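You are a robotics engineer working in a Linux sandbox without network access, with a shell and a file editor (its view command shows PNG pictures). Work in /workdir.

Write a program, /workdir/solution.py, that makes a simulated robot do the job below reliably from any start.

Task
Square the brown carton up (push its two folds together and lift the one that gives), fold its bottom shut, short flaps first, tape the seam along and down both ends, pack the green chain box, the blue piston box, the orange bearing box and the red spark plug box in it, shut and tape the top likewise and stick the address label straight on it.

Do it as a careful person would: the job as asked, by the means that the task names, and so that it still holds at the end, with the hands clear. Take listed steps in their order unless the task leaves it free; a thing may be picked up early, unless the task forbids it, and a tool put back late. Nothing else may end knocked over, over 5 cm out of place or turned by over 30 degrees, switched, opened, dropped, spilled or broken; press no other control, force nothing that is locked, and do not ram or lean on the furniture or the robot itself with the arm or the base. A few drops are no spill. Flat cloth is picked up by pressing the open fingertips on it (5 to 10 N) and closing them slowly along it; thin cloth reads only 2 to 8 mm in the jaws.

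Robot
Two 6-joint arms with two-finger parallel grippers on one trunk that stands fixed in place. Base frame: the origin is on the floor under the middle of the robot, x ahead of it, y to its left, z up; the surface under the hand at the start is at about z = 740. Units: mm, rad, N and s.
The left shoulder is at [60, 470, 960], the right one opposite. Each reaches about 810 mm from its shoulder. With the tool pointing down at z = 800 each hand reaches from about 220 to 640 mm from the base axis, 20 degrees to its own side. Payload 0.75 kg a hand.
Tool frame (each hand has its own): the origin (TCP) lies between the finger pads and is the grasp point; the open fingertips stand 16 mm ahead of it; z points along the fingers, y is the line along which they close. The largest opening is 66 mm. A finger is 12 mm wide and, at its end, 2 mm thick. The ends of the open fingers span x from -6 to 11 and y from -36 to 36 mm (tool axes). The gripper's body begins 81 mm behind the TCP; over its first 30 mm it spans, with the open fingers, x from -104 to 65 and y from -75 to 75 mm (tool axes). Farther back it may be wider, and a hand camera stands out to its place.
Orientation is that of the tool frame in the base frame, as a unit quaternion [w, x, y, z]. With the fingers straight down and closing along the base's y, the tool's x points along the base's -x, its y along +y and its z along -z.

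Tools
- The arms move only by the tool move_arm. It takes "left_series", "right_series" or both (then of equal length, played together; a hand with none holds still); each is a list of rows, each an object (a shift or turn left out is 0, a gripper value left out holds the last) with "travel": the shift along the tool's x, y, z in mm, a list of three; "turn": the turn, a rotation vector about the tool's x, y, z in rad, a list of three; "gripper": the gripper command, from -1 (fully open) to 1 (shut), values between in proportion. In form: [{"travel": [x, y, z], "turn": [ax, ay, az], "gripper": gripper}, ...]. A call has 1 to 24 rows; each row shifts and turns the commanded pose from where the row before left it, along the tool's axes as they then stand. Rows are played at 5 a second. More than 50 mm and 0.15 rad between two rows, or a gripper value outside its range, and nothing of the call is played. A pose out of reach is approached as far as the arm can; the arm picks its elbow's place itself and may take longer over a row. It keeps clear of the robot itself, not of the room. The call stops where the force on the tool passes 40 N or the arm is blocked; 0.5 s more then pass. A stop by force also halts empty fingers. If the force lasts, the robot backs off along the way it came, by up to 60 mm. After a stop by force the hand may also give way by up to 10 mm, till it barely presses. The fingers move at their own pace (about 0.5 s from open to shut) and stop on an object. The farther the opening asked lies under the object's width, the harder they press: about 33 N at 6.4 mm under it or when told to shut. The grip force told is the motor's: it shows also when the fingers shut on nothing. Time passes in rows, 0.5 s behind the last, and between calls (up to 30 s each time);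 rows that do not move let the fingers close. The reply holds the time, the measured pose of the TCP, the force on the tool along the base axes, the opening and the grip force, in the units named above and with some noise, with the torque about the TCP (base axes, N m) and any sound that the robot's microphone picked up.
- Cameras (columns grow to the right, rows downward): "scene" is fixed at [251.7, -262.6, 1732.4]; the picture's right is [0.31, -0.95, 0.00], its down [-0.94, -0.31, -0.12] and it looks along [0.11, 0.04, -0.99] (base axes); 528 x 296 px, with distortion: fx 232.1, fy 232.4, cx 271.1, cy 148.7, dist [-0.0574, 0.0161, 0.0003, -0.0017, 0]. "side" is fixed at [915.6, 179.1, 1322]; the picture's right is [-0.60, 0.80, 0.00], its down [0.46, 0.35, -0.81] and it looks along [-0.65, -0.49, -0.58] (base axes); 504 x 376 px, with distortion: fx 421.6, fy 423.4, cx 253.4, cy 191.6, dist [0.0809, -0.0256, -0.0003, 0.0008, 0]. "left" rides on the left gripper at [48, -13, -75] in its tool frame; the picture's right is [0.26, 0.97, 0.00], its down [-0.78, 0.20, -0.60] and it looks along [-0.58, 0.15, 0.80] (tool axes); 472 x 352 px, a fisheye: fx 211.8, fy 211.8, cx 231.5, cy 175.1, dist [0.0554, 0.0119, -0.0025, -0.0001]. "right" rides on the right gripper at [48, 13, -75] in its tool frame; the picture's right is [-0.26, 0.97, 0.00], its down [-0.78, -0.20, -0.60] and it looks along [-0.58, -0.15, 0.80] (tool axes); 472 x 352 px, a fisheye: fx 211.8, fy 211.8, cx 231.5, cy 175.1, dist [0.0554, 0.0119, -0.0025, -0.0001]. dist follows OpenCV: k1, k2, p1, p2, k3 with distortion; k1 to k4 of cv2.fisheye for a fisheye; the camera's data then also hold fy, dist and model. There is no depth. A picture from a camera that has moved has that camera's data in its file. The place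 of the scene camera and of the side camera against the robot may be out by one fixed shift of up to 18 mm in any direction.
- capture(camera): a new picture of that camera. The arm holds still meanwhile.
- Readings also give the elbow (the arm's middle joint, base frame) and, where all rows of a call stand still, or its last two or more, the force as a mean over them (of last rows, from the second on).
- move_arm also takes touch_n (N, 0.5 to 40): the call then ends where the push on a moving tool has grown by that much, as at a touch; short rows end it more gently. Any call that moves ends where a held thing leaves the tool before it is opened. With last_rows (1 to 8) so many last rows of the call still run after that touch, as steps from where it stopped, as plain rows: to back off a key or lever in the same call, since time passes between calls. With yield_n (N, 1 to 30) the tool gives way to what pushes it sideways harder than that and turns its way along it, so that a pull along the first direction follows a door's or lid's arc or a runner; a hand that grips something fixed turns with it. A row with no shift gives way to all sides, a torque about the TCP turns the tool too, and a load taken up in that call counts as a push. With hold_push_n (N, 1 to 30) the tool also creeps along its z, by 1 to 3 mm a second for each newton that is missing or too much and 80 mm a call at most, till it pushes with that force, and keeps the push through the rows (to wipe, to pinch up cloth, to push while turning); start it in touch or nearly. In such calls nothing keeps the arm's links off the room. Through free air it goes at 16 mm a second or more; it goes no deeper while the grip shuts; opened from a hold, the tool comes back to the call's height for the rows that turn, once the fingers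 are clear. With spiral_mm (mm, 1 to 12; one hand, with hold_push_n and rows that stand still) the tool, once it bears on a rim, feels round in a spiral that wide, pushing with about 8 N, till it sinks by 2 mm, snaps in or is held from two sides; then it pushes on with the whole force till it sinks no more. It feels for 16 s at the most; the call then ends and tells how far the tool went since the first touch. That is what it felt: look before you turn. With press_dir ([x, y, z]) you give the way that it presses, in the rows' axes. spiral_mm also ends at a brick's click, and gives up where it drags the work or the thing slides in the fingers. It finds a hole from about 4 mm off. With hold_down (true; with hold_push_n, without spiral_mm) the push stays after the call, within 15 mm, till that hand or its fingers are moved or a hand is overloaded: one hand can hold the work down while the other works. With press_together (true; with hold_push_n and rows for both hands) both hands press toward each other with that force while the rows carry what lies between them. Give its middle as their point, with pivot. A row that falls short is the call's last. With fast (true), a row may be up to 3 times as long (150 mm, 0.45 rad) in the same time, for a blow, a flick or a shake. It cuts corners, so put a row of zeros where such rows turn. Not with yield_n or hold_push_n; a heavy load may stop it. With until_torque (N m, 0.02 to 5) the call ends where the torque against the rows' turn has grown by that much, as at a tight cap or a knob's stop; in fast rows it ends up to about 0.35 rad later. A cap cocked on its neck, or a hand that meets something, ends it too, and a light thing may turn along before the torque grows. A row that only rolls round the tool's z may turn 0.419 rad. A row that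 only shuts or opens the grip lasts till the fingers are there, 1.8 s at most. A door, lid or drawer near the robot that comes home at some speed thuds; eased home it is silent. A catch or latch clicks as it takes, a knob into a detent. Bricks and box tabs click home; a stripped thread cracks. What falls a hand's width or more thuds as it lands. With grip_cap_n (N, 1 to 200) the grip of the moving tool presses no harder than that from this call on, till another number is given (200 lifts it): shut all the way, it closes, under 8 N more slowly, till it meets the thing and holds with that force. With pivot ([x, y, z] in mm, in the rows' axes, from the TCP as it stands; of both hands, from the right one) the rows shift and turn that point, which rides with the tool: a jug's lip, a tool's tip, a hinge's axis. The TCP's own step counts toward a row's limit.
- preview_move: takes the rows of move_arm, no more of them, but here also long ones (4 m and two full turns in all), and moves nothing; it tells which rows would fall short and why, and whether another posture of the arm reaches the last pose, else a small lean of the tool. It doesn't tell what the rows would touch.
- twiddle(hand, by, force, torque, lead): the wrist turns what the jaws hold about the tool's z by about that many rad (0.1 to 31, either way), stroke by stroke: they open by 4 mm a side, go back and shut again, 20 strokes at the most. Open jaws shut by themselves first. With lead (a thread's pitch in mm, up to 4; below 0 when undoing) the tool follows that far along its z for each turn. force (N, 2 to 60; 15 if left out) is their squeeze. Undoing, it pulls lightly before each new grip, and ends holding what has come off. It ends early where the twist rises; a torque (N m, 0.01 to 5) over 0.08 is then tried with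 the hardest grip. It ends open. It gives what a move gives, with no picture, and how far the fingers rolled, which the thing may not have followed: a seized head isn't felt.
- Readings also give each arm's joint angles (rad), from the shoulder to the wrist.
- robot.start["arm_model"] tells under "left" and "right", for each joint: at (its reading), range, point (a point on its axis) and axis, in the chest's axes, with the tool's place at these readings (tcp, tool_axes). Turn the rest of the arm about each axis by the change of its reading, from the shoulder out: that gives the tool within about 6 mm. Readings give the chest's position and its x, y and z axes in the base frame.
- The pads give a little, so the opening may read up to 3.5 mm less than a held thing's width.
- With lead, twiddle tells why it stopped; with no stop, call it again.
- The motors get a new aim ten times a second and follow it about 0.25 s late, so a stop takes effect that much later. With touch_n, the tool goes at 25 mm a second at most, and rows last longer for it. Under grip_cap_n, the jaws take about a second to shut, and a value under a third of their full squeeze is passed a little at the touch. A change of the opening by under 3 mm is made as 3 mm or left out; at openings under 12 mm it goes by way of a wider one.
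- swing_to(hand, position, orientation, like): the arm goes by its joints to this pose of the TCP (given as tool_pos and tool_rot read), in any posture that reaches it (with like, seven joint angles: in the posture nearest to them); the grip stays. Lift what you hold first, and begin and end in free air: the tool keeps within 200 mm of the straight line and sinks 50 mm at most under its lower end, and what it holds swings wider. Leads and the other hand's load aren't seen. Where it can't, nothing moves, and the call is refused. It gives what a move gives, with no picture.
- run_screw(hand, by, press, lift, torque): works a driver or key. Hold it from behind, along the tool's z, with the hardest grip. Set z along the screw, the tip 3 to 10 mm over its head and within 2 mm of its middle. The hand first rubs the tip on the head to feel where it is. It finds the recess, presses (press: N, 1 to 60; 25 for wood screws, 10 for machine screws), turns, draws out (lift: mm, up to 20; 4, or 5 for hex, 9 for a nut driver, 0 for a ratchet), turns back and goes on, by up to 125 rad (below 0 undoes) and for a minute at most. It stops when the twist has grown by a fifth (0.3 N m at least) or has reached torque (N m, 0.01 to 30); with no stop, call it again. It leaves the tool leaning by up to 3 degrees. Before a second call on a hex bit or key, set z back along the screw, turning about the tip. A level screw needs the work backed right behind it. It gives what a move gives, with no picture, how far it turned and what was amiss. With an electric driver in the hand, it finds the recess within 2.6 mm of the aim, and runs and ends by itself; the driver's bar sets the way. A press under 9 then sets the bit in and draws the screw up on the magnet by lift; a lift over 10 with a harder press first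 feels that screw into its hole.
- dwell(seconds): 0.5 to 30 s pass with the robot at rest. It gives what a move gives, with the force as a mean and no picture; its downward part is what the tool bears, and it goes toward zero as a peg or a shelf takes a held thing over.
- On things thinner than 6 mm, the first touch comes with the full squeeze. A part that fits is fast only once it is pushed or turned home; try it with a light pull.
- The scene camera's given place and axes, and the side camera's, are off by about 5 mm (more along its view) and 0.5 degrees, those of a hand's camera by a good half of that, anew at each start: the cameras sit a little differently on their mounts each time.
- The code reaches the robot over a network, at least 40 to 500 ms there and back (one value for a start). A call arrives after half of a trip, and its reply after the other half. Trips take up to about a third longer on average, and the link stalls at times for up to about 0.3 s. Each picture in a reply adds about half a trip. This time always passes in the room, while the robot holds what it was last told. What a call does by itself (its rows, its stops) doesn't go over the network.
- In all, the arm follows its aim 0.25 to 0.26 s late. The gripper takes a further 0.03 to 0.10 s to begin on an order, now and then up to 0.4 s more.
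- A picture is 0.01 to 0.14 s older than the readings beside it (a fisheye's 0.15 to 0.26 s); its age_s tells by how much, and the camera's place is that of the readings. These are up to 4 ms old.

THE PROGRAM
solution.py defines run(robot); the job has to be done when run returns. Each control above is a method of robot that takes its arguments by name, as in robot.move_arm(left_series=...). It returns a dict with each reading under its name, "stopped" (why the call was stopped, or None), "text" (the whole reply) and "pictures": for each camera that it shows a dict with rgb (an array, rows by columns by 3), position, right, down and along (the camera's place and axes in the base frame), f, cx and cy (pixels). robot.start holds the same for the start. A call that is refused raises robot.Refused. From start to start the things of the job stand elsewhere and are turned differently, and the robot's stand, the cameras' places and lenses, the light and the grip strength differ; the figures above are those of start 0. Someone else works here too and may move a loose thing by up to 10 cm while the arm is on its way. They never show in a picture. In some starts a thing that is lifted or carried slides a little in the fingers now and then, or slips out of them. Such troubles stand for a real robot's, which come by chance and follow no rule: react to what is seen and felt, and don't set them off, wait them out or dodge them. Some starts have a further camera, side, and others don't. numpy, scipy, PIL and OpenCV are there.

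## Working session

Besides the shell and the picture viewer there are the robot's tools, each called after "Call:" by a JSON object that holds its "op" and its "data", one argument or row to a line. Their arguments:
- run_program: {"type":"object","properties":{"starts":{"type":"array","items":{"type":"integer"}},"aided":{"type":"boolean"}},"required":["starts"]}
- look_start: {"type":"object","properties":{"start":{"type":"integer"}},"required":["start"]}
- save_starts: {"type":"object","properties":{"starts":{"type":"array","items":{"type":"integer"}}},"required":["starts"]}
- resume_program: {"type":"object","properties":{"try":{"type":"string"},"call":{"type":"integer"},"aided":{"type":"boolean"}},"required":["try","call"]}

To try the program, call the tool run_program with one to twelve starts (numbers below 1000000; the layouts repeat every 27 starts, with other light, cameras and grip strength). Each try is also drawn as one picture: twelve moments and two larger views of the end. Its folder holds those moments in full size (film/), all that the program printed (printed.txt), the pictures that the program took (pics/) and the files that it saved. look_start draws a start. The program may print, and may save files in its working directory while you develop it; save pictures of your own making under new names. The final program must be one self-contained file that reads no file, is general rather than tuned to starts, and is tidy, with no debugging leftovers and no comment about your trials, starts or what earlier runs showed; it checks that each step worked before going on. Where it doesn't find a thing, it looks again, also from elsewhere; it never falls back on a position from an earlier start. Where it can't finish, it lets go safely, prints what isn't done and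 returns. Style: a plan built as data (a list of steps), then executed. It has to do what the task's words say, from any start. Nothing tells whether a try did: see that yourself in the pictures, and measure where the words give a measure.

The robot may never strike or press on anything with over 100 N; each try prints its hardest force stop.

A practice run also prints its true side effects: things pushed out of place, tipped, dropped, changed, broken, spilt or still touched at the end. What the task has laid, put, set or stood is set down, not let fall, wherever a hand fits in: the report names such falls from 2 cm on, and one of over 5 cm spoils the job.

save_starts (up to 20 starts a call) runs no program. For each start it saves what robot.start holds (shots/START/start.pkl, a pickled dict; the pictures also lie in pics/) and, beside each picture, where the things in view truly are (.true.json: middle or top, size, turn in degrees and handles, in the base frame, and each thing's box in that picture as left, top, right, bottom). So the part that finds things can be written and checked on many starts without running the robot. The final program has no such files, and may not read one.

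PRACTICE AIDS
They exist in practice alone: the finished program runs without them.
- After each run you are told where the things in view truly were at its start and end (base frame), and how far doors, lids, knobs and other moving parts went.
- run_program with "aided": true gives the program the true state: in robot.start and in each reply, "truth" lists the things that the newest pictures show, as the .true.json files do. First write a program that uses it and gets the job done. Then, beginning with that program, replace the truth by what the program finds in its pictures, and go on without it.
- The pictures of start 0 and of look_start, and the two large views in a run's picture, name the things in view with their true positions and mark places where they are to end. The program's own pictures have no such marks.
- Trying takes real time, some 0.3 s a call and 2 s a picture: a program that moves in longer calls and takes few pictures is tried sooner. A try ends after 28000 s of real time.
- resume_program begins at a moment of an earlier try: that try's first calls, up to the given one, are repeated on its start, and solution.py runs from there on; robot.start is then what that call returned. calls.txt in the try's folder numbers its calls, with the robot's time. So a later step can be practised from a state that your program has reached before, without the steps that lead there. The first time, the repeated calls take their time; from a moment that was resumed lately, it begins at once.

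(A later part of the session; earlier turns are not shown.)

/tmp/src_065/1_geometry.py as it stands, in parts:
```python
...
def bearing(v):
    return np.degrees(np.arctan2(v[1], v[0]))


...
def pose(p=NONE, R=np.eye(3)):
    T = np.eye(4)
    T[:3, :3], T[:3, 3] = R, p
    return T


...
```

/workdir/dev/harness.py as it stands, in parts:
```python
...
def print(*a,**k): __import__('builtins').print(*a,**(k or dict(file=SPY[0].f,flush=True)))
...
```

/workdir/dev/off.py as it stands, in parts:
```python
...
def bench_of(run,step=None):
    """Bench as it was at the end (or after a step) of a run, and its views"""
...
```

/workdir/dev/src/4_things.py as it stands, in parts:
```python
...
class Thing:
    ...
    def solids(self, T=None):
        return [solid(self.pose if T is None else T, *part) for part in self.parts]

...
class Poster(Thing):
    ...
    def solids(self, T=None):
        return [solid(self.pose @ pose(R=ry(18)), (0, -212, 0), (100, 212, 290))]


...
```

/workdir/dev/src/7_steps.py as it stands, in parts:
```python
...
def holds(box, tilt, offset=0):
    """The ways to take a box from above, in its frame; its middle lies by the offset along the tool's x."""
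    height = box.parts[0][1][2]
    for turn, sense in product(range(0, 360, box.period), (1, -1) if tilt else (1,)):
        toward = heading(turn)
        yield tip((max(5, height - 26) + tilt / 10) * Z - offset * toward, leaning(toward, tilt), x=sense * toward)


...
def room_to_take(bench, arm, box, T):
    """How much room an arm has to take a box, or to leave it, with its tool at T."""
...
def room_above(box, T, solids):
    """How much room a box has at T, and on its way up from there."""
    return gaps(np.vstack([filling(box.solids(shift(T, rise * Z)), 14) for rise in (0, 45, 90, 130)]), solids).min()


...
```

```bash
cd /workdir && sed -n '/^def lies_inside/,/^def laying/p' dev/src/7_steps.py; sed -n '/^def withdraw/,$p' dev/src/7_steps.py; grep -n "TROUBLE\|Could not\|^== " runs/086_start130/log.txt | tail -40
```

```text
def lies_inside(carton, view, box):
    """Whether a view from above shows the box in the carton."""
    pixels, hue = view.project(apply(carton.pose, level_grid((-96, 97), (-66, 67), 60, 3))), box.name.split()[0]
    strong = sample(cv2.GaussianBlur(view.looks(hue), (0, 0), 1.5), pixels) > (0.35 if hue == "red" else 0.75)
    print('   inside %s %.0f'%(box.name,9*np.sum(strong & view.shows(pixels))))
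    return 9 * np.sum(strong & view.shows(pixels)) > 0.08 * np.prod(BOXES[box.name][:2])


def pack(bench, name, turns, x, offset, floor):
    """Sets a box into the carton, its middle at x, with the tool's x axis at one of these turns."""
    arm, box = bench.right, bench.boxes[name]

    def taking(T):
        options = list(holds(box, 0, offset))
        rates = [room_to_take(bench, arm, box, T @ hold) for hold in options]
        near = [abs(wrap(bearing((T @ hold)[:3, 0]) - bearing(arm.shoulder - T[:3, 3]))) for hold in options]
        return max(zip(rates, options, near), key=lambda option: min(option[0], 12) - option[2] / 100)[:2]

    def hold():
        room, grasp = taking(box.pose)
        require(room > 0, "the %s has come to lie out of reach" % name)
        return grasp

    def handy(T):
        return min(taking(T)[0], room_above(box, T, bench.carton.solids()) - 6)

    def setting():
        """The tool's poses over the carton, and with the box in its place."""
        carton, height = bench.carton, box.grasp[2, 3]
        options = [carton.pose @ pose((x, 0, floor + height + 3) - offset * heading(turn), axes(-Z, x=heading(turn)))
                   for turn in turns]
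        options = [T for T in options if arm.solve(T) is not None]
        require(options, "the carton stands out of reach")
        T = min(options, key=lambda T: np.abs(arm.solve(T) - arm.aim).sum())
        return shift(T, (182 - floor) * Z), T
    if bench.retry and lies_inside(bench.carton, bench.observe(bench.carton.point(0, 0, 0), [arm], 170)[0], box):
        bench.loose.remove(box)
        return
    if handy(box.pose) < 8:
        relay(bench, box, bench.station[:3, 3] + 60 * Y, lambda T: handy(T) > 14)
    pick(bench, arm, box, hold)
    bench.travel({arm: setting()[0]})
    bench.check_carton(arm)
    above, T = setting()
    bench.travel({arm: above})
    bench.move({arm: T})
    require(arm.width > 14, "the %s slipped out of the hand" % name)
    require(arm.miss[2] < 10, "the %s did not go down into its place" % name)
    release(bench, arm, arm.width + 11)
    bench.move({arm: shift(above, -15 * Z)}, step=16, settle=0)
    require(lies_inside(bench.carton, bench.rig.look(arm), box), "the %s is not to be seen in the carton" % name)
    bench.loose.remove(box)


def laying(carton, grasp, x, z):
def withdraw(bench):
    """After a mishap: notes what has left the hands, lets go of card and backs off."""
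    for arm, thing in list(bench.held.items()):
        if thing is not bench.label and (arm.emptied or arm.width < 10):
            thing.pose = on_table(*apply(arm.at, arm.load.balls[:, :3].mean(0))[:2], thing.turn)
            bench.fallen = thing if thing.name in BOXES else None
            release(bench, arm, 30)
    free = [arm for arm in bench.arms if arm not in bench.held]
    bench.rig.play({arm: [(arm.reading + arm.zero, NONE)] for arm in bench.arms}, settle=0)
    bench.grip({arm: min(OPEN, arm.width + 20) for arm in free}, grip_cap_n=200)
    for arm in bench.arms:
        T = arm.goal
        home = unit((arm.shoulder - T[:3, 3]) * [1, 1, 0])
        ways = [shift(T, rise * Z + out * home) for rise, out in ((90, 0), (90, 30), (60, 40), (30, 50))]
        way = next((way for way in ways if ease(arm, [between(T, way, 0.1), way], FIXTURES[1:]) > 2), None)
        if way is not None and T[2, 3] < TABLE + 300 + 150 * (arm in bench.held):
            bench.move({arm: way}, step=15, settle=0)
    bench.rest(*free)


def empty_hands(bench):
    """Puts down the gun or a box. The label stays in the hand, as it would stick."""
    for thing in list(bench.held.values()):
        if thing is bench.gun:
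            return_gun(bench)
        elif thing is not bench.label:
            relay(bench, thing, thing.place, lambda T: True)


def lay_flat(bench):
    """Brushes over a thin box that has fallen, so that it tips onto its face if it has landed on its edge."""
    box, bench.fallen = bench.fallen, None
    if box is None or BOXES[box.name][2] > width_of(box) / 2:
        return
    length, width, height = BOXES[box.name]
    edgewise = replace(small_box(box.name, length, height, width), pose=box.pose, doubt=(18, 88))
    solids = bench.solids(box)
    if not edgewise.find(bench.look_round(box.place), 170, bench.taken(box)):
        return

    def brushing(hold, toward):
        return [shift(edgewise.pose @ hold, far * toward + rise * Z)
                for far, rise in ((-32, 70), (-32, 17), (22, 17), (22, 70))]

    def room(arm, hold, toward):
        landing = filling(box.solids(shift(edgewise.pose, 34 * toward)), 14)
        return min(ease(arm, brushing(hold, toward), solids, 0), gaps(landing, solids[1:]).min() + 8)
    options = [(arm, hold, sense * edgewise.pose[:3, 1]) for tilt in (0, 20, 32, 42) for arm in bench.arms
               for hold in holds(edgewise, tilt) for sense in (1, -1)]
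    arm, hold, toward = best(options, lambda option: room(*option), what="tip the %s over" % box.name)
    bench.travel({arm: brushing(hold, toward)[0]}, 0)
    bench.move({arm: brushing(hold, toward)[1:]}, step=14, settle=0)
    bench.search(box)


def refind_carton(bench):
    carton = bench.carton
    if carton:
        sprung = [carton.folded(long=48)] if min(carton.long) > 80 else []
        bench.locate(carton, *sprung, *filter(None, [bench.coming]))


80:!! TROUBLE Trouble('the carton is not to be seen as it should be') ['square_up:bench.locate(*[lying(flat, shear) for shear in (39']
82:Could not square the carton up: the carton is not to be seen as it should be.
89:== bring the flat carton within reach (8 min)
101:== square the carton up (8 min)
109:!! TROUBLE Trouble('the fingertips slid over a fold') ['square_up:require(follow(push, 5) > -22, "the fingertips sli']
111:Could not square the carton up: the fingertips slid over a fold.
117:== bring the flat carton within reach (9 min)
122:== square the carton up (9 min)
137:== stand it on its top flaps (10 min)
152:== bend it past square (11 min)
165:== set the carton at the work place to shut its bottom (12 min)
176:== spread the bottom long flaps (12 min)
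184:== fold the bottom short flaps (13 min)
197:== fold the bottom long flaps (13 min)
206:== have the carton in place to tape its bottom (14 min)
209:== take the tape gun for the bottom (14 min)
218:== tape the bottom seam (14 min)
256:== put the tape gun back after the bottom (17 min)
266:== inspect the bottom tape (17 min)
273:== turn the carton upright (17 min)
291:== set the upright carton at the work place (18 min)
294:== spread the long flaps for packing (18 min)
303:== push the carton aside (19 min)
312:== pack the orange bearing box (19 min)
318:!! TROUBLE Trouble('the hand did not get the orange bearing box by its sides') ['pack:relay(bench, box, bench.station[:3, 3] + 60 * Y, l', 'relay:pick(bench, taker, box, lambda: plan([option for o']
320:Could not pack the orange bearing box: the hand did not get the orange bearing box by its sides.
337:== pack the orange bearing box (21 min)
374:== pack the blue piston box (22 min)
375:!! TROUBLE Trouble('there is no place for the blue piston box') ['pack:relay(bench, box, bench.station[:3, 3] + 60 * Y, l', 'relay:taker = plan(options)[0]']
377:Could not pack the blue piston box: there is no place for the blue piston box.
385:== pack the blue piston box (23 min)
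388:!! TROUBLE Trouble('there is no place for the blue piston box') ['pack:relay(bench, box, bench.station[:3, 3] + 60 * Y, l', 'relay:taker = plan(options)[0]']
390:Could not pack the blue piston box: there is no place for the blue piston box.
398:== pack the blue piston box (23 min)
401:!! TROUBLE Trouble('there is no place for the blue piston box') ['pack:relay(bench, box, bench.station[:3, 3] + 60 * Y, l', 'relay:taker = plan(options)[0]']
403:Could not pack the blue piston box: there is no place for the blue piston box.
411:== pack the blue piston box (24 min)
414:!! TROUBLE Trouble('there is no place for the blue piston box') ['pack:relay(bench, box, bench.station[:3, 3] + 60 * Y, l', 'relay:taker = plan(options)[0]']
416:Could not pack the blue piston box: there is no place for the blue piston box.
424:== take the hands clear (24 min)
```

```bash
cd /workdir && sed -n '1,80p;337,376p' runs/086_start130/log.txt | cut -c1-200; cat > /tmp/a1.py <<'EOF'
from off import *
b=bench_of('086_start130')
print('edge',b.edge,'station',b.station[:3,3],'carton',b.carton.pose[:3,3],bearing(b.carton.pose[:3,0]),b.carton.long,b.carton.short if hasattr(b.carton,'short') else '')
for t in b.loose: print(t.name,t.place,t.turn)
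box=b.boxes['blue piston box']
for tilt in (0,20,32,42,52):
    for arm in b.arms:
        print(tilt,arm.name,[round(room_to_take(b,arm,box,box.pose@h)) for h in holds(box,tilt)])
print('above',room_above(box,box.pose,b.carton.solids()))
EOF
dev/py /tmp/a1.py
```

```text
== find the things (0 min)
#1 2s L [374 299 986] e[-1 -1  1] w65.9 f4 R [ 376 -419  995] e[2 1 1] w65.9 f3
#2 3s L [374 301 985] e[0 1 0] w65.9 f6
   anchor left [1.305, 0.012] -> [1.502, 0.007]
#3 4s R [ 374 -419  991] e[ 0  1 -4] w65.9 f3
   anchor right [2.268, 0.01] -> [3.996, 0.016]
#6 7s L [399 129 959] e[ 1  2 -5] w65.9 f15 R [ 416 -298  959] e[-2 -1 -6] w65.9 f3
#9 12s L [320  22 962] e[ 0  2 -2] w65.9 f20 R [ 333 -448  944] e[-1  0  0] w65.9 f7
#12 14s L [296 152 971] e[ 0  0 -4] w65.9 f14 R [ 296 -234  972] e[ 0 -3 -3] w65.9 f9
#15 18s L [350 326 954] e[-1 -1  0] w65.9 f11 R [320 -60 954] e[0 0 0] w65.9 f13
#18 22s L [462 202 972] e[ 1  1 -2] w65.9 f8 R [ 460 -221  970] e[-1  0 -4] w65.9 f11
   find tape gun True 2.35 [ 484. -517.] -7 err [-1.1  2.4] 1.6
   find address label True 1.86 [604.  85.] -10 err [ 0.5 -1.5] 0.5
   find flat carton True 0.89 [ 531. -208.] -93 err [-0.7 -1.6] -0.4
   find green chain box True 1.55 [348.  48.] 160 err [ 0.  -0.5] 0.2
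   find blue piston box True 1.22 [ 325. -122.] 43 err [ 1. -1.] -1.4
   find orange bearing box True 1.00 [466. 144.] 2 err [-0.  -1.5] 0.2
   find red spark plug box True 1.14 [288. 147.] 95 err [-1. -1.] 0.8
   T#21 pic12 BB:0 BT:0 BW:178 FB:0 FT:0 LB:0 LT:0 LW:2 | inside [488, -204, 813] y-93.0 tNone
   -> resume at 22
== clear a place to work (2 min)
#23 84s R [ 325 -123  862] e[ 0 -1  1] w65.9 f10
   find blue piston box True 1.63 [ 325. -122.] 44 err [ 0.5 -1.5] -0.5
#25 86s R [ 322 -122  798] e[-2  0 -3] w65.9 f4
#26 87s R [ 321 -123  755] e[-3 -1 -1] w65.9 f4
#27 88s R [ 321 -123  754] e[-3 -1 -2] w53.3 f5
#28 90s R [ 323 -122  813] e[-2  1 -3] w53.3 f7
#29 96s R [267   0 798] e[-2  0 -1] w53.3 f14
#30 97s R [267   0 798] e[-1  0 -1] w53.3 f12
#31 99s R [267   0 755] e[-1  0  1] w53.3 f6
#32 100s R [267   1 755] e[-1  0  1] w65.9 f5
#33 102s R [266  -2 821] e[-1 -2 -3] w65.9 f7
   T#34 pic14 BB:0 FB:0 FT:0 LB:0 LT:0 LW:2 | carton [532, -206, 742] y-93.0 t0 | inside [488, -204, 813] y-93.0 tNone
   -> resume at 35
== bring the flat carton within reach (5 min)
#36 106s L [ 468 -142  856] e[1 2 3] w65.9 f20 R [ 431 -318  894] e[ 0 -1  1] w65.9 f10
   find flat carton True 0.75 [ 535. -208.] -93 err [ 3.1 -1.5] 0.2
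#39 115s L [ 319  329 1026] e[-1 -1  2] w65.9 f10 R [ 531 -306  783] e[1 1 0] w65.9 f9
#40 116s L [ 319  330 1026] e[-1  0  2] w65.9 f10 R [ 531 -306  783] e[1 1 0] w65.9 f8
#41 117s R [ 529 -307  751] e[-1  0  3] p[ 0  0 -8] w65.9 f17
#42 121s R [ 524 -219  751] e[  6 -13   3] p[ 0  0 -8] w65.5 f9
#43 122s R [ 521 -207  751] e[  8 -13   3] p[ 0  0 -8] w65.9 f18
#44 124s R [ 510 -192  794] e[-3  2 -4] w65.9 f6
#45 128s L [431 -84 875] e[ 3 -2  2] w65.9 f9 R [ 440 -243  896] e[0 0 0] w65.9 f10
   find flat carton True 0.80 [ 521. -115.] -93 err [-2.1 -2.5] 0.6
#48 134s L [ 321  328 1024] e[ 1 -2  0] w65.9 f10 R [ 514 -217  786] e[-1 -3  3] w65.9 f12
#49 136s R [ 513 -217  751] e[-2 -3  3] p[ 0  0 -8] w65.9 f17
#50 138s R [ 508 -215  752] e[ 4 -2  4] p[ 0  0 -8] w65.5 f14
#51 139s R [ 504 -216  751] e[ 5 -4  3] p[ 0  0 -8] w65.5 f15
#52 141s R [ 498 -214  796] e[-1 -1 -2] w65.9 f6
#53 144s L [417 -89 876] e[3 1 3] w65.9 f13 R [ 423 -253  896] e[-1 -1 -1] w65.9 f9
   find flat carton True 0.82 [ 491. -117.] -84 err [-1. -2.] -0.3
#56 151s L [ 320  329 1024] e[ 0 -1  0] w65.9 f8 R [ 503 -217  784] e[ 2 -1  1] w65.9 f12
#57 152s R [ 500 -221  751] e[-1 -4  3] p[ 0  0 -8] w65.9 f16
#58 154s R [ 505 -219  751] e[ 0 -3  3] p[ 0  0 -8] w65.5 f18
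#59 155s R [ 506 -219  750] e[ 1 -6  2] p[ 0  0 -8] w65.1 f20
#60 157s R [ 505 -213  798] e[ 0 -1  0] w65.9 f8
#61 160s L [417 -91 872] e[ 2  1 -1] w65.9 f16 R [ 424 -256  895] e[-1 -1 -1] w65.9 f10
   find flat carton True 0.81 [ 483. -114.] -77 err [-4.1 -1.1] 2.1
   T#64 pic23 BB:0 BT:0 BW:178 FB:0 FT:0 LB:0 LT:0 LW:2 | carton [487, -113, 742] y-79.0 t0 | inside [443, -122, 813] y-79.0 tNone
   -> resume at 65
== square the carton up (6 min)
#66 169s L [456  -2 779] e[-1 -1  0] w65.9 f16 R [ 541 -362  779] e[0 1 1] w65.9 f12
#67 171s L [456  -1 746] e[0 1 7] p[ 0  0 -4] w65.1 f23 R [ 540 -363  742] e[-1  0  3] p[ 0  0 -4] w64.8 f21
#68 172s L [464 -10 745] e[5 3 1] w65.9 f21 R [ 536 -352  744] e[-2  0 -3] w65.9 f14
#69 173s L [463 -11 746] e[4 2 2] w65.9 f20 R [ 536 -352  747] e[-2  0 -3] w65.9 f12
#70 174s L [463 -11 746] e[4 2 2] w65.9 f20 R [ 535 -352  746] e[-3  0 -5] w65.9 f14
#71 175s L [462 -11 745] e[3 2 1] w65.9 f17 R [ 535 -352  749] e[-2  0 -3] w65.9 f15
#72 177s L [460 -13 745] e[1 0 1] p[  4 -19  -2] w65.9 f11 R [ 535 -349  750] e[-3  2 -2] p[-4 19  0] w65.9 f20
#73 182s L [437 -39 749] e[-22 -26   4] p[  3 -12  -2] w65.9 f11 R [ 517 -281  830] e[-13  39   0] p[-3 12  0] w65.9 f6
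#74 186s L [440 -33 749] e[-19 -19   3] p[ 1 -5 -1] w65.9 f12 R [ 497 -201  882] e[-9 15  2] p[-1  5  0] w65.9 f13
#75 188s L [446 -27 750] e[-13 -13   5] w65.9 f9 R [ 524 -306  877] e[-2 -3 -2] w65.9 f5
#76 190s L [450  25 799] e[-1  0 -6] w65.9 f14 R [ 534 -335  927] e[ 1 -2 -2] w65.9 f5
#77 193s L [402 -64 936] e[ 0  1 -8] w65.9 f8 R [ 388 -251  967] e[-1 -2  1] w65.9 f9
   locate [ 611. -165.] y-67 shear 4 flaps [0 0 0 0] k0.148 2.0s err [-1.  5.] 1.2 sh2 fl[0 0 0 0]
#80 197s L [390 -74 956] e[ 1  0 -5] w65.9 f6 R [ 358 -313  994] e[-1 -1  2] w65.9 f8
   locate [ 614. -150.] y-68 shear 4 flaps [0 0 0 0] k0.052 2.4s err [ 2. 20.] -0.4 sh2 fl[0 0 0 0]
#83 201s L [ 414 -115  903] e[ 1  1 -1] w65.9 f19 R [ 387 -295  927] e[-2  0  1] w65.9 f4
   locate [ 612. -144.] y-68 shear 4 flaps [0 0 0 0] k0.068 2.5s err [ 0. 25.] -0.0 sh2 fl[0 0 0 0]
!! TROUBLE Trouble('the carton is not to be seen as it should be') ['square_up:bench.locate(*[lying(flat, shear) for shear in (39']
== pack the orange bearing box (21 min)
#337 704s R [ 279 -309  968] e[-2  2  1] w65.9 f3
   inside orange bearing box 0
#339 707s L [410 129 847] e[ 1 -2  1] w65.9 f18
   find green chain box True 1.22 [346.  46.] 160 err [-2.5 -2.5] -0.2
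   find red spark plug box True 0.95 [286. 146.] 96 err [-3.5 -2. ] 1.7
   find orange bearing box True 1.30 [372. 129.] 1 err [-2.5 -0.5] -1.0
#341 709s L [390 130 789] e[2 1 0] w65.9 f5
#342 711s L [375 130 747] e[2 0 0] w65.9 f4
#343 712s L [374 130 747] e[1 0 0] w45.1 f6
#344 714s L [377 130 801] e[ 0  0 -5] w45.1 f7
#345 720s L [388 -59 792] e[0 0 0] w45.1 f17
#346 720s L [388 -59 791] e[-1  1 -1] w45.1 f17
#347 722s L [388 -58 746] e[ 0  1 -1] w45.1 f15
#348 723s L [389 -60 747] e[1 0 0] w65.9 f3
#349 725s L [375 -40 808] e[ 0  0 -4] w65.9 f17
#350 728s L [ 322  330 1023] e[ 2  0 -1] w65.9 f10 R [401 -48 854] e[-1  2  4] w65.9 f16
   find green chain box True 1.67 [348.  50.] 160 err [0.5 1.5] -0.2
   find blue piston box True 0.63 [334.  37.] -108 err [66.8 39.4] 5.6
   find orange bearing box True 1.33 [384. -57.] 121 err [-2.   1.7] -0.7
#352 730s R [397 -48 848] e[-1  1 -2] w65.9 f16
   find green chain box True 0.83 [348.  48.] 160 err [-0.5  0. ] 0.1
   find blue piston box True 0.66 [333.  35.] -108 err [66.3 37.4] 5.6
   find orange bearing box True 1.38 [383. -59.] 122 err [-2.5  0.2] -0.4
#354 732s R [396 -49 792] e[-1  1  2] w65.9 f3
#355 734s R [396 -49 746] e[-1  1  1] w65.9 f4
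#356 735s R [396 -49 746] e[-1  1  1] w45.1 f12
#357 737s R [395 -51 801] e[-2  0 -4] w45.1 f7
#358 741s R [ 326 -243  931] e[-2  0  0] w45.1 f10
   glance 0.126 (np.float64(6.413197557464315), np.float64(0.010471975511943708))
#360 743s R [ 326 -243  931] e[-2  0  0] w45.1 f10
#361 747s R [ 327 -244  760] e[-1  0  3] w45.1 f7
#362 748s R [ 327 -244  760] e[-1  0  3] w56.2 f6
#363 750s R [ 329 -243  918] e[2 1 2] w56.2 f6
   inside orange bearing box 504
   T#365 pic106 BB:90 BT:-40 BW:92 FT:-37 LT:-1 LW:87 RB:89 RT:-1 RW:87 | carton [320, -322, 792] y150.0 t90 | inside [356, -259, 748] y150.0 tNone | orange [315, -236, 757] y61.0 t0
   -> resume at 366
== pack the blue piston box (22 min)
!! TROUBLE Trouble('there is no place for the blue piston box') ['pack:relay(bench, box, bench.station[:3, 3] + 60 * Y, l', 'relay:taker = plan(options)[0]']
   T#367 pic107 BB:90 BT:-40 BW:92 FT:-37 LT:-1 LW:87 RB:89 RT:-1 RW:87 | carton [320, -322, 792] y150.0 t90 | inside [356, -259, 748] y150.0 tNone | blue [267, -2, 761] y156.0 t0
edge 228.0 station [ 385. -110.  740.] carton [ 355. -258.  740.] 150.4000000000001 (np.float64(-40.5), np.float64(-38.0)) (np.float64(96.5), np.float64(-1.5))
tape gun [ 479.5 -518.2  740. ] -12.9
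address label [604.5  85.5 740. ] -10.499999999999998
green chain box [347.5  48.  740. ] 160.1
blue piston box [333.3  35.4 740. ] -108.4
red spark plug box [285.5 146.  740. ] 95.70000000000002
0 left [-9, -9, -9, -9]
0 right [-9, -9, -9, -9]
20 left [-10, -5, -99, -99, -10, -5, -10, -5]
20 right [-10, -5, -99, -99, -99, -99, -10, -5]
32 left [-99, -99, -99, -99, -11, -3, -11, -10]
32 right [-9, -3, -99, -99, -99, -99, -11, -10]
42 left [-99, -99, -99, -99, -12, -1, -12, -31]
42 right [-1, -1, -99, -99, -99, -99, -12, -31]
52 left [-99, -99, -99, -99, -12, 0, -18, -30]
52 right [-3, -9, -99, -99, -99, -99, -18, -30]
above 110.79057933654988
```

```bash
cd /workdir && cat dev/src/6_room.py; sed -n '/^def push_carton/,/^def lies_inside/p' dev/src/7_steps.py
```

```text
# ---------------------------------------------------------------- getting about in the room

STAND = solid(pose(), (-400, -700, 0), (170, 700, 835))
FIXTURES = [solid(pose(), (-100, -900, 0), (1100, 900, TABLE)), STAND]
REACH = norm(UPPER_ARM) + FOREARM


def overlook(x, y, z, toward, tilt):
    """A tool pose whose camera looks in a level direction, the fingers tilted that way from the vertical."""
    return pose((x, y, z), axes(leaning(heading(toward), -tilt), x=-heading(toward)))


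def back(T, distance):
    return shift(T, -distance * T[:3, 2])


def ease(arm, way, solids, opening=None, load=None):
    """The least room that an arm has to spare along a way, in mm. The fingers may touch things."""
    least, last = 99.0, None
    for aim in as_aims(way):
        q = arm.solve(aim.pose)
        if q is None or (last is not None and np.abs(q - last).max() > 1.7):
            return -99.0
        reserve = REACH - norm(back(aim.pose, HAND)[:3, 3] - arm.shoulder)
        strain = np.abs(arm.yielding(q, 0, aim.push)[2, 0]) if aim.push.any() else 0
        balls = arm.balls(q, opening, load)
        room = min(gaps(balls[TIPS:], solids).min(), gaps(balls, [STAND]).min() - 10)
        least, last = min(least, reserve, 150 * arm.slack(q), room, 1000 * (0.145 - strain)), q
        if least < -20:
            break
    return least


def best(options, rate, enough=12, what="move"):
    """The first option that is rated high enough, else the best one, if that will do at all."""
    rated = []
    for option in options:
        rated.append((rate(option), option))
        if rated[-1][0] >= enough:
            return option
    rating, option = max(rated, key=lambda pair: pair[0], default=(-99, None))
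    if rating < 0:
        raise Trouble("there is no room or reach to " + what)
    return option


def spaced(arm, corners):
    """Joint angles along a chain of straight legs, one for each row, slowing down at the end."""
    path = corners[:1]
    for a, b in zip(corners, corners[1:]):
        far, turn = apart(arm.forward(a), arm.forward(b))
        rows = int(max(np.abs(b - a).max() / 0.13, far / 38, turn / 0.125)) + 1
        path += [a + (b - a) * k for k in np.arange(1, rows + 1) / rows]
    return path[:-1] + [path[-2] + (path[-1] - path[-2]) * k for k in (0.6, 0.9, 1)]


def routes(arm, q, solids):
    """Ways to the joint angles q that keep off the solids, with the arm's balls along them; short ones first."""
    def detours(start):
        T = arm.forward(start)
        home = unit((arm.shoulder - T[:3, 3]) * [1, 1, 0])
        offsets = [rise * Z + out * home for rise, out in ((60, 0), (130, 30), (165, 0), (60, 120), (220, 110))]
        vias = [arm.solve(shift(T, offset)) for offset in [*offsets, -60 * T[:3, 2]]]
        vias += [start - [0, lift, -lift / 2, 0, 0, 0] for lift in (0.3, 0.55)]
        return [[]] + [[via] for via in vias if via is not None and arm.slack(via) > 0 and np.abs(via - start).max() < 1.5]

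    def length(corners):
        return sum(np.abs(b - a) @ [3, 3, 2, 1, 1, 0.5] + 0.2 for a, b in zip(corners, corners[1:]))

    rest = arm.solve(overlook(330, -330 * arm.side, 1090, 0, 0))
    plans = [[arm.aim, *out, *middle, *into, q]
             for out, middle, into in product(detours(arm.aim), ([], [rest]), detours(q))]
    room, tight = np.minimum(gaps(arm.balls(arm.aim), solids), gaps(arm.balls(q), solids)), []
    for corners in sorted(plans, key=length):
        path = spaced(arm, corners)
        balls = np.array([arm.balls(step) for step in path])
        least = gaps(balls, solids).min(0)
        if (least >= np.minimum(room, 28) - 3).all():
            yield path, balls
        elif (least >= np.minimum(room, 8) - 8).all():
            tight.append((max((np.minimum(room, 14) - least).max(), 5), path, balls))
    yield from (way[1:] for way in sorted(tight, key=lambda way: way[0]))


def timed(found, waits):
    """The arms' routes brought to one length, each after its wait."""
    length = max(waits[arm] + len(path) for arm, (path, _) in found.items())
    rows = {arm: (np.arange(length) - waits[arm]).clip(0, len(path) - 1) for arm, (path, _) in found.items()}
    return {arm: ([path[i] for i in rows[arm]], balls[rows[arm]]) for arm, (path, balls) in found.items()}


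def passage(rig, goals, solids):
    """Paths for the arms to their goals that keep off the solids and off each other; None if there are none."""
    ends = [[arm.balls(q) for q in (arm.aim, goals.get(arm, arm.aim))] for arm in rig.arms]
    margin = min(clearance(ends[0][0], ends[1][0]), max(clearance(ends[0][1], ends[1][1]), 8), 28) - 3
    makers = [routes(arm, goals[arm], solids) if arm in goals else iter([([arm.aim], arm.balls(arm.aim)[None])])
              for arm in rig.arms]
    known, tried = [[], []], set()
    for count in (1, 2, 5, 14):
        for found, maker in zip(known, makers):
            found += islice(maker, count - len(found))
        for i, j in sorted(set(product(*(range(len(found)) for found in known))) - tried, key=sum):
            tried.add((i, j))
            found = {rig.left: known[0][i], rig.right: known[1][j]}
            for first in [None, *(rig.arms if len(goals) > 1 else ())]:
                waits = {arm: len(found[first][0]) if first and arm is not first else 0 for arm in rig.arms}
                both = timed(found, waits)
                if all(clearance(a, b) >= margin for a, b in zip(both[rig.left][1], both[rig.right][1])):
                    return {arm: [(q, NONE) for q in both[arm][0][1:]] for arm in goals}
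    return None


def viewpoints(arm, point, distance, toward=None):
    """Tool poses from which the hand's camera sees a point well, the handiest first."""
    home = bearing(arm.shoulder - point) if toward is None else toward
    options = []
    for tilt, swing, roll in product((15, 28, 40, 52), (0, -35, 35), range(0, 360, 45)):
        R = axes(leaning(heading(home + swing), tilt), x=heading(home + roll))
        T = pose(point - R @ [-20, 0, distance], R)
        q = arm.solve(T)
        if q is not None:
            options.append((abs(tilt - 28) / 10 + abs(swing) / 35 + np.abs(q - arm.aim)[3:].sum(), T))
    return [T for _, T in sorted(options, key=lambda option: option[0])]


SURVEY = [((380, 300, 1000, 0, -20), (380, -420, 1010, 0, -20)),
          ((400, 130, 980, 50, -15), (420, -300, 980, -60, -15)),
          ((320, 20, 980, -55, 0), (330, -450, 960, 20, 15)),
          ((300, 150, 990, -20, -15), (300, -230, 990, 20, -15)),
          ((350, 330, 970, -70, 10), (320, -60, 970, 55, 0)),
          ((460, 200, 990, -130, -5), (460, -220, 990, 130, -5))]


class Bench:
    """The robot, and what it knows of the things on the table."""

    def __init__(self, robot):
        self.rig = Rig(robot)
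        self.left, self.right = self.arms = self.rig.arms
        self.move, self.slide, self.grip = self.rig.move, self.rig.slide, self.rig.grip
        self.gun, self.label, self.flat, self.leaflet = tape_gun(), address_label(), flat_carton(), poster()
        self.boxes = {name: small_box(name, *size) for name, size in BOXES.items()}
        self.loose = [self.gun, self.label, self.flat, *self.boxes.values()]
        self.carton = self.edge = self.spots = self.station = self.gun_place = None
        self.coming = None  # the carton as the present step is to leave it
        self.held = {}
        self.fallen = None  # a box that may have come to stand on its edge
        self.retry = 0  # how often the present step has failed before

    def things(self, *but):
        """The solids of the things that lie on the table."""
        things = [t for t in (*self.loose, self.leaflet) if t.pose is not None and t not in (*but, *self.held.values())]
        return [part for thing in things for part in thing.solids()]

    def solids(self, *but):
        carton = self.carton.solids() if self.carton and self.carton not in but else []
        return FIXTURES + self.things(*but) + carton

    def travel(self, poses, opening=None):
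        """Brings the tools to these poses through free air."""
        goals = {arm: arm.solve(as_aims(T)[0].pose) for arm, T in poses.items()}
        if any(q is None for q in goals.values()):
            raise Trouble("a pose is out of reach")
        grips = {arm: opening for arm in poses if opening is not None and arm not in self.held}
        for arm in grips:
            arm.opening = opening
        for arm, other in (self.arms, self.arms[::-1]):
            if other not in goals and other not in self.busy and clearance(
                    arm.balls(goals[arm]), other.balls(other.aim)) < 60:
                goals[other] = other.solve(self.resting(other))
        paths = passage(self.rig, goals, self.solids())
        if paths is None:
            raise Trouble("there is no free way for the arm")
        self.rig.play(paths, grips)
        for arm in paths:
            far, turn = apart(arm.at, arm.goal)
            if arm.lost or far > 15 or turn > 0.035:
                self.rig.anchor(arm)
            elif not arm.load.weight:
                arm.learn()

    @property
    def busy(self):
        """The arms that hold something, or press on something."""
        return [arm for arm in self.arms if arm in self.held or arm.push.any()]

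    def resting(self, arm):
        return overlook(320, -330 * arm.side, 1040, 0, 0)

    def rest(self, *arms):
        self.travel({arm: self.resting(arm) for arm in arms}, OPEN)

    def observe(self, point, arms, distance=170, toward=None):
        """Pictures of a point, one from each of these hands."""
        poses, solids = {}, self.solids()
        for arm in arms:
            other = self.rig.other(arm)
            busy = other in poses or other in self.busy
            beside = other.balls(other.solve(poses[other]) if other in poses else other.aim)

            def rate(T):
                room = min(ease(arm, T, solids, OPEN), gaps(arm.balls(arm.solve(T), OPEN), solids).min() - 15)
                return min(room, clearance(arm.balls(arm.solve(T), OPEN), beside) - 25) if busy else room
            options = (T for far in (0, 70, 150) for T in viewpoints(arm, point, distance + far, toward))
            poses[arm] = best(options, rate, what="look")
        self.travel(poses, OPEN)
        return [self.rig.look(arm) for arm in arms]

    def sweep(self, rise=0):
        """Pictures of the whole table."""
        views = []
        for pair in SURVEY:
            self.travel({arm: shift(overlook(*entry), rise * Z) for arm, entry in zip(self.arms, pair)}, OPEN)
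            views += [self.rig.look(arm) for arm in self.arms]
        return views

    def taken(self, thing):
        """The solids of the other things, where this one cannot be."""
        return self.solids(thing, self.flat)[len(FIXTURES):]

    def look_round(self, point):
        """Pictures of a point from two sides."""
        arm = min(self.arms, key=lambda a: norm(a.shoulder - point))
        home = bearing(arm.shoulder - point)
        return [view for turn in (-50, 50) for view in self.observe(point, [arm], 230, home + turn)]

    def search(self, thing):
        """Finds a thing that is not where it was: near there, else all over the table."""
        if not thing.find(self.look_round(thing.place), 170, self.taken(thing)):
            if not thing.find(self.sweep(40), taken=self.taken(thing)):
                raise Trouble("the %s is not to be seen" % thing.name)

    def confirm(self, thing, views):
        """Finds a thing and the boxes round it anew in fresh pictures; tells whether they lie where they did."""
        places = {t: t.place for t in self.loose if t not in self.held.values() and (
            t is thing or t.name in self.boxes and norm(t.place - thing.place) < 150)}
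        for box in places:
            if box is not thing:
                box.find(views, 70, self.taken(box))
        if not thing.find(views, 15, self.taken(thing)):
            self.search(thing)
            return False
        return all(norm(t.place - place) < 12 for t, place in places.items())

    def locate(self, *guesses):
        """Looks at the carton, and fits its place and shape to the pictures. The first guess is the likeliest."""
        self.carton = guesses[0]
        for distance in (205, 280, 205):
            middle = np.mean([hinge[:3, 3] for hinge in self.carton.hinges()], 0)
            views = self.observe(middle + 12 * Z, self.arms[::-1], distance)
            placing = self.carton.pose @ inverse(guesses[0].pose)
            fit = likeliest(views, [replace(guess, pose=placing @ guess.pose) for guess in guesses])
            if fit.clarity > CLEAR:
                near, self.carton = apart(fit.carton.pose, self.carton.pose)[0] < 45, fit.carton
                if near:
                    return views
        raise Trouble("the carton is not to be seen as it should be")

    def check_carton(self, arm):
        """Glances at the carton from where the hand is, and looks for it anew if it is not in its place."""
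        fit = settled([self.rig.look(arm)], self.carton)
        print('   glance %.3f'%fit.clarity,apart(fit.carton.pose,self.carton.pose))
        if fit.clarity < CLEAR * 0.7:
            self.locate(self.carton)


def push_carton(bench, offset):
    """Pushes the open carton, from inside, to stand at an offset from the station."""
    arm = bench.right
    for _ in range(3):
        carton, target = bench.carton, shift(bench.station, offset)
        if norm(carton.pose[:3, 3] - target[:3, 3]) < 14 and apart(carton.pose, target)[1] < 0.12:
            return
        side = np.sign((target[:3, 3] - carton.pose[:3, 3]) @ carton.across)

        def course(sense):
            def hand(T, y, z):
                return T @ tip((0, side * y, z), leaning(-side * Y, 6), x=sense * Y)
            return [hand(carton.pose, 53, 175), hand(carton.pose, 53, 78), hand(carton.pose, 66, 78),
                    hand(target, 66, 78), hand(target, 57, 78), hand(target, 57, 175)]
        way = best([course(side), course(-side)], lambda way: ease(arm, way, bench.solids(carton), OPEN))
        bench.travel({arm: way[0]}, OPEN)
        bench.move({arm: way[1:3]}, step=14, settle=0)
        bench.move({arm: way[3:5]}, step=9)
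        bench.move({arm: way[5]}, step=20, settle=0)
        bench.locate(replace(carton, pose=target))
    raise Trouble("the carton did not go where it was pushed")


def lies_inside(carton, view, box):
```

```bash
cd /workdir && sed -n '1,104p' dev/src/4_things.py; sed -n '/^def from_above/,/^def edges/p' dev/src/3_view.py; grep -h "find .* box True" runs/08[06]*/log.txt | awk '{print $2,$6}' | sort | awk '{k=$1; a[k]=a[k]" "$2} END{for(k in a) print k, substr(a[k],1,200)}'; grep -h "find .* box" runs/08[06]*/log.txt | grep -E "err \[ ?-?[0-9]{2}|False" | head -40
```

```text
# ---------------------------------------------------------------- the things on the table

ANYWHERE = (190, 700), (-660, 380)


@dataclass(eq=False)
class Thing:
    """A rigid thing. Its frame lies on what it stands on; parts are pairs of opposite corners."""
    name: str
    parts: list
    zones: list
    height: float
    turns: np.ndarray
    least: float
    edged: str = None
    haunt: tuple = ANYWHERE
    period: int = 0
    doubt: tuple = (10, 8)  # the shift and the turn by which the zones may mislead
    pose: np.ndarray = None
    grasp: np.ndarray = None  # the pose, in its frame, of the tool that holds it

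    def solids(self, T=None):
        return [solid(self.pose if T is None else T, *part) for part in self.parts]

    def lines(self, T):
        return edges(self.solids(T)[:1], 4)

    def find(self, views, reach=None, taken=()):
        """Looks for the thing, within reach of its last place if that is given; tells whether the views show it."""
        area = [(c - reach, c + reach) for c in self.place[:2]] if reach else self.haunt
        score, T = spot(views, self.zones, self.height, *area, self.turns, taken=taken)
        self.score=score
        if score < self.least:
            return False
        if self.edged:
            guesses = [T, self.pose] if reach else [T]
            outlines = [Outline(views, self.edged, self.lines(G), self.solids(G) + list(taken)) for G in guesses]
            fits = [outline.fit(outline.peaks(*self.doubt)) for outline in outlines]
            T = max([(contrast, placing @ G) for (placing, contrast), G in zip(fits, guesses)], key=lambda f: f[0])[1]
        for view in views:
            view.known.clear()
        if reach and self.period:
            T = T @ pose(R=rz(self.period * round((self.turn - bearing(T[:3, 0])) / self.period)))
        self.pose = T
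        return True

    @property
    def place(self):
        return self.pose[:3, 3]

    @property
    def turn(self):
        return bearing(self.pose[:3, 0])


def rim(kind, weight, x, y, gap, width):
    """Four zones round a rectangle with half sizes x and y."""
    near, far = np.array([x, y]) + gap, np.array([x, y]) + gap + width
    return [(kind, weight / 4, (near[0], far[0]), (-y, y)), (kind, weight / 4, (-far[0], -near[0]), (-y, y)),
            (kind, weight / 4, (-x, x), (near[1], far[1])), (kind, weight / 4, (-x, x), (-far[1], -near[1]))]


def small_box(name, length, width, height):
    x, y, colour = length / 2, width / 2, name.split()[0]
    zones = [(colour, 1.5, (-x, x), (-y, y)), ("foreign", 1, (-x, x), (-y, y)), ("grey", -1, (-x, x), (-y, y)),
             *rim(colour, -2, x, y, 6, 12), *rim("foreign", -1, x, y, 1, 10)]
    period = 90 if length == width else 180
    return Thing(name, [((-x, -y, 0), (x, y, height))], zones, height, np.arange(0, period, 6), 0.6, "foreign",
                 ((190, 700), (-300, 400)), period)


class Gun(Thing):
    """The tape gun on its side: x runs from the handle to the roller."""

    def lines(self, T):
        angles = np.arange(0, 360, 8)
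        hub = apply(T, [(35.3, 8.5, 58) + 32 * heading(a) for a in angles])
        points, directions = edges(self.solids(T)[:1], 4)
        return np.vstack([points, hub]), np.vstack([directions, [heading(a + 90) @ T[:3, :3].T for a in angles]])


def tape_gun():
    parts = [((-153, -28, 14), (-34, -8, 44)), ((-14, -41, 0), (85, 58, 58)), ((85, -62, 2), (153, -15, 56))]
    zones = [("red", 1, (-150, -38), (-28, -8)), ("red", -0.5, (-150, -45), (-48, -36)),
             ("red", -0.5, (-150, -45), (0, 12)), ("red", 1, (10, 60), (-16, 33)),
             ("orange", 0.3, (72, 88), (-12, 28)), ("orange", 0.3, (15, 55), (46, 60))]
    return Gun("tape gun", parts, zones, 52, np.arange(-60, 61, 4), 0.9, "red")


def address_label():
    """The label on its feeder: x runs from the overhanging end to the far end."""
    parts = [((-57, -38, 74.9), (57, 38, 75.1)), ((-33, -60, 0), (85, 60, 74))]
    zones = [("white", 1, (-57, 57), (-38, 38)), ("white", -0.5, (-80, -60), (-38, 38)),
             ("grey", 0.35, (-28, 80), (42, 58)), ("grey", 0.35, (-28, 80), (-58, -42)),
             ("grey", 0.3, (61, 82), (-40, 40))]
    return Thing("address label", parts, zones, 75, np.arange(-60, 61, 4), 0.9, "white")


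def stuck_label(height):
    zones = [("white", 1, (-57, 57), (-38, 38)), *rim("white", -1, 57, 38, 2, 10)]
    return Thing("stuck label", [], zones, height, np.arange(0, 180, 2), 0.4)


def flat_carton():
def from_above(views, kinds, grid):
    """How much each point of a grid looks like each kind; near views count most, unseen points not at all."""
    totals, weights = dict.fromkeys(kinds, 0), 0.01
    for view in views:
        pixels = view.project(grid)
        weight = view.shows(pixels) * (300 / norm(grid - view.eye)) ** 5
        weights = weights + weight
        for kind in totals:
            totals[kind] = totals[kind] + weight * sample(view.looks(kind), pixels)
    return {kind: (total / weights).astype(np.float32) for kind, total in totals.items()}


def spot(views, zones, height, x, y, turns, step=2.5, taken=()):
    """Where on the table a pattern fits best, and how well. A zone is (kind, weight, x range, y range)."""
    size = int(max(np.hypot(np.abs(xs).max(), np.abs(ys).max()) for _, _, xs, ys in zones) / step) + 1
    border = np.array([-size, size]) * step
    grid = level_grid(x + border, y + border, TABLE + height, step)
    maps = from_above(views, [zone[0] for zone in zones], grid)
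    grid = grid[size:-size, size:-size]
    barred = gaps(np.dstack([grid, np.zeros(grid.shape[:2])]), taken) < 5
    offsets = level_grid(border + [0, step / 2], border + [0, step / 2], 0, step)
    best = -np.inf, None
    for turn in turns:
        local, kernels = offsets @ rz(turn), dict.fromkeys(maps, 0)
        for kind, weight, *ranges in zones:
            inside = np.prod([ramp(np.minimum(local[..., i] - low, high - local[..., i]), -step / 2, step / 2)
                              for i, (low, high) in enumerate(ranges)], 0)
            kernels[kind] = kernels[kind] + weight * inside / inside.sum()
        score = sum(cv2.filter2D(maps[kind], -1, kernel.astype(np.float32)) for kind, kernel in kernels.items())
        score = score[size:-size, size:-size] - 9 * barred
        if score.max() > best[0]:
            best = score.max(), pose(grid.reshape(-1, 3)[score.argmax()] - height * Z, rz(turn))
    return best


def edges(solids, step=6):
orange  0.79 0.82 0.88 0.92 0.93 0.93 0.94 0.96 0.97 0.98 0.99 0.99 0.99 1.00 1.00 1.02 1.08 1.08 1.13 1.14 1.17 1.18 1.19 1.20 1.22 1.22 1.23 1.26 1.27 1.27 1.28 1.28 1.28 1.29 1.30 1.30 1.31 1.32 1.33 1.33
red  True True True True True True True True True True True True True True True True True True True True True True True True True True True True True True True True True True True True True True True True
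green  0.66 0.72 0.74 0.74 0.83 0.85 0.95 1.05 1.18 1.22 1.27 1.29 1.33 1.35 1.36 1.39 1.42 1.46 1.48 1.48 1.49 1.50 1.51 1.51 1.53 1.53 1.54 1.54 1.54 1.54 1.55 1.55 1.56 1.56 1.57 1.57 1.57 1.58 1.59 1.59
blue  0.62 0.63 0.66 0.72 0.73 0.91 0.96 0.98 1.06 1.06 1.07 1.08 1.12 1.13 1.13 1.14 1.14 1.16 1.19 1.21 1.22 1.22 1.23 1.24 1.25 1.26 1.30 1.30 1.32 1.32 1.35 1.37 1.38 1.38 1.40 1.40 1.41 1.43 1.45 1.47
   find red spark plug box False 0.51  
   find red spark plug box False 0.49  
   find green chain box True 1.51 [412.  44.] 91 err [11.  3.] 0.2
   find blue piston box True 1.14 [492. 103.] 80 err [10.  3.] 0.8
   find orange bearing box True 0.82 [515. 198.] 15 err [10.  3.] 0.5
   find red spark plug box True 1.12 [334. 234.] 120 err [10.  2.] 0.0
   find red spark plug box False 0.26  
   find green chain box False 0.27  
   find blue piston box False 0.26  
   find orange bearing box False 0.59  
   find blue piston box False 0.42  
   find red spark plug box False 0.14  
   find red spark plug box False 0.26  
   find green chain box False 0.52  
   find red spark plug box False 0.03  
   find orange bearing box True 1.18 [595. -63.] 3 err [-11.5   3.5] 1.1
   find green chain box False 0.25  
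   find blue piston box False 0.20  
   find red spark plug box False 0.46  
   find green chain box False 0.49  
   find green chain box False 0.43  
   find green chain box True 1.54 [412.  44.] 92 err [10.5  3.5] 0.5
   find orange bearing box True 0.93 [515. 199.] 15 err [10.  4.] 0.8
   find blue piston box True 1.43 [494. 101.] 81 err [11.5  1. ] 1.7
   find green chain box False 0.07  
   find orange bearing box True 1.34 [386. -61.] 30 err [10.7  2.6] 1.3
   find blue piston box True 1.48 [494. 105.] 81 err [12.   4.5] 1.7
   find green chain box True 1.55 [422.  92.] 79 err [10.   3.5] 0.4
   find blue piston box True 1.47 [494. 105.] 80 err [11.5  4.5] 1.4
   find blue piston box True 0.63 [334.  37.] -108 err [66.8 39.4] 5.6
   find blue piston box True 0.66 [333.  35.] -108 err [66.3 37.4] 5.6
   find blue piston box True 0.96 [558. -80.] 62 err [10.5 -3. ] -1.8
   find red spark plug box False 0.04  
   find green chain box True 1.62 [415. 138.] 107 err [13.8 -0.4] -0.2
   find red spark plug box True 0.70 [263.  55.] 164 err [11.5 -1. ] -0.2
   find orange bearing box True 1.27 [321. 189.] 40 err [12.  0.] -2.1
```

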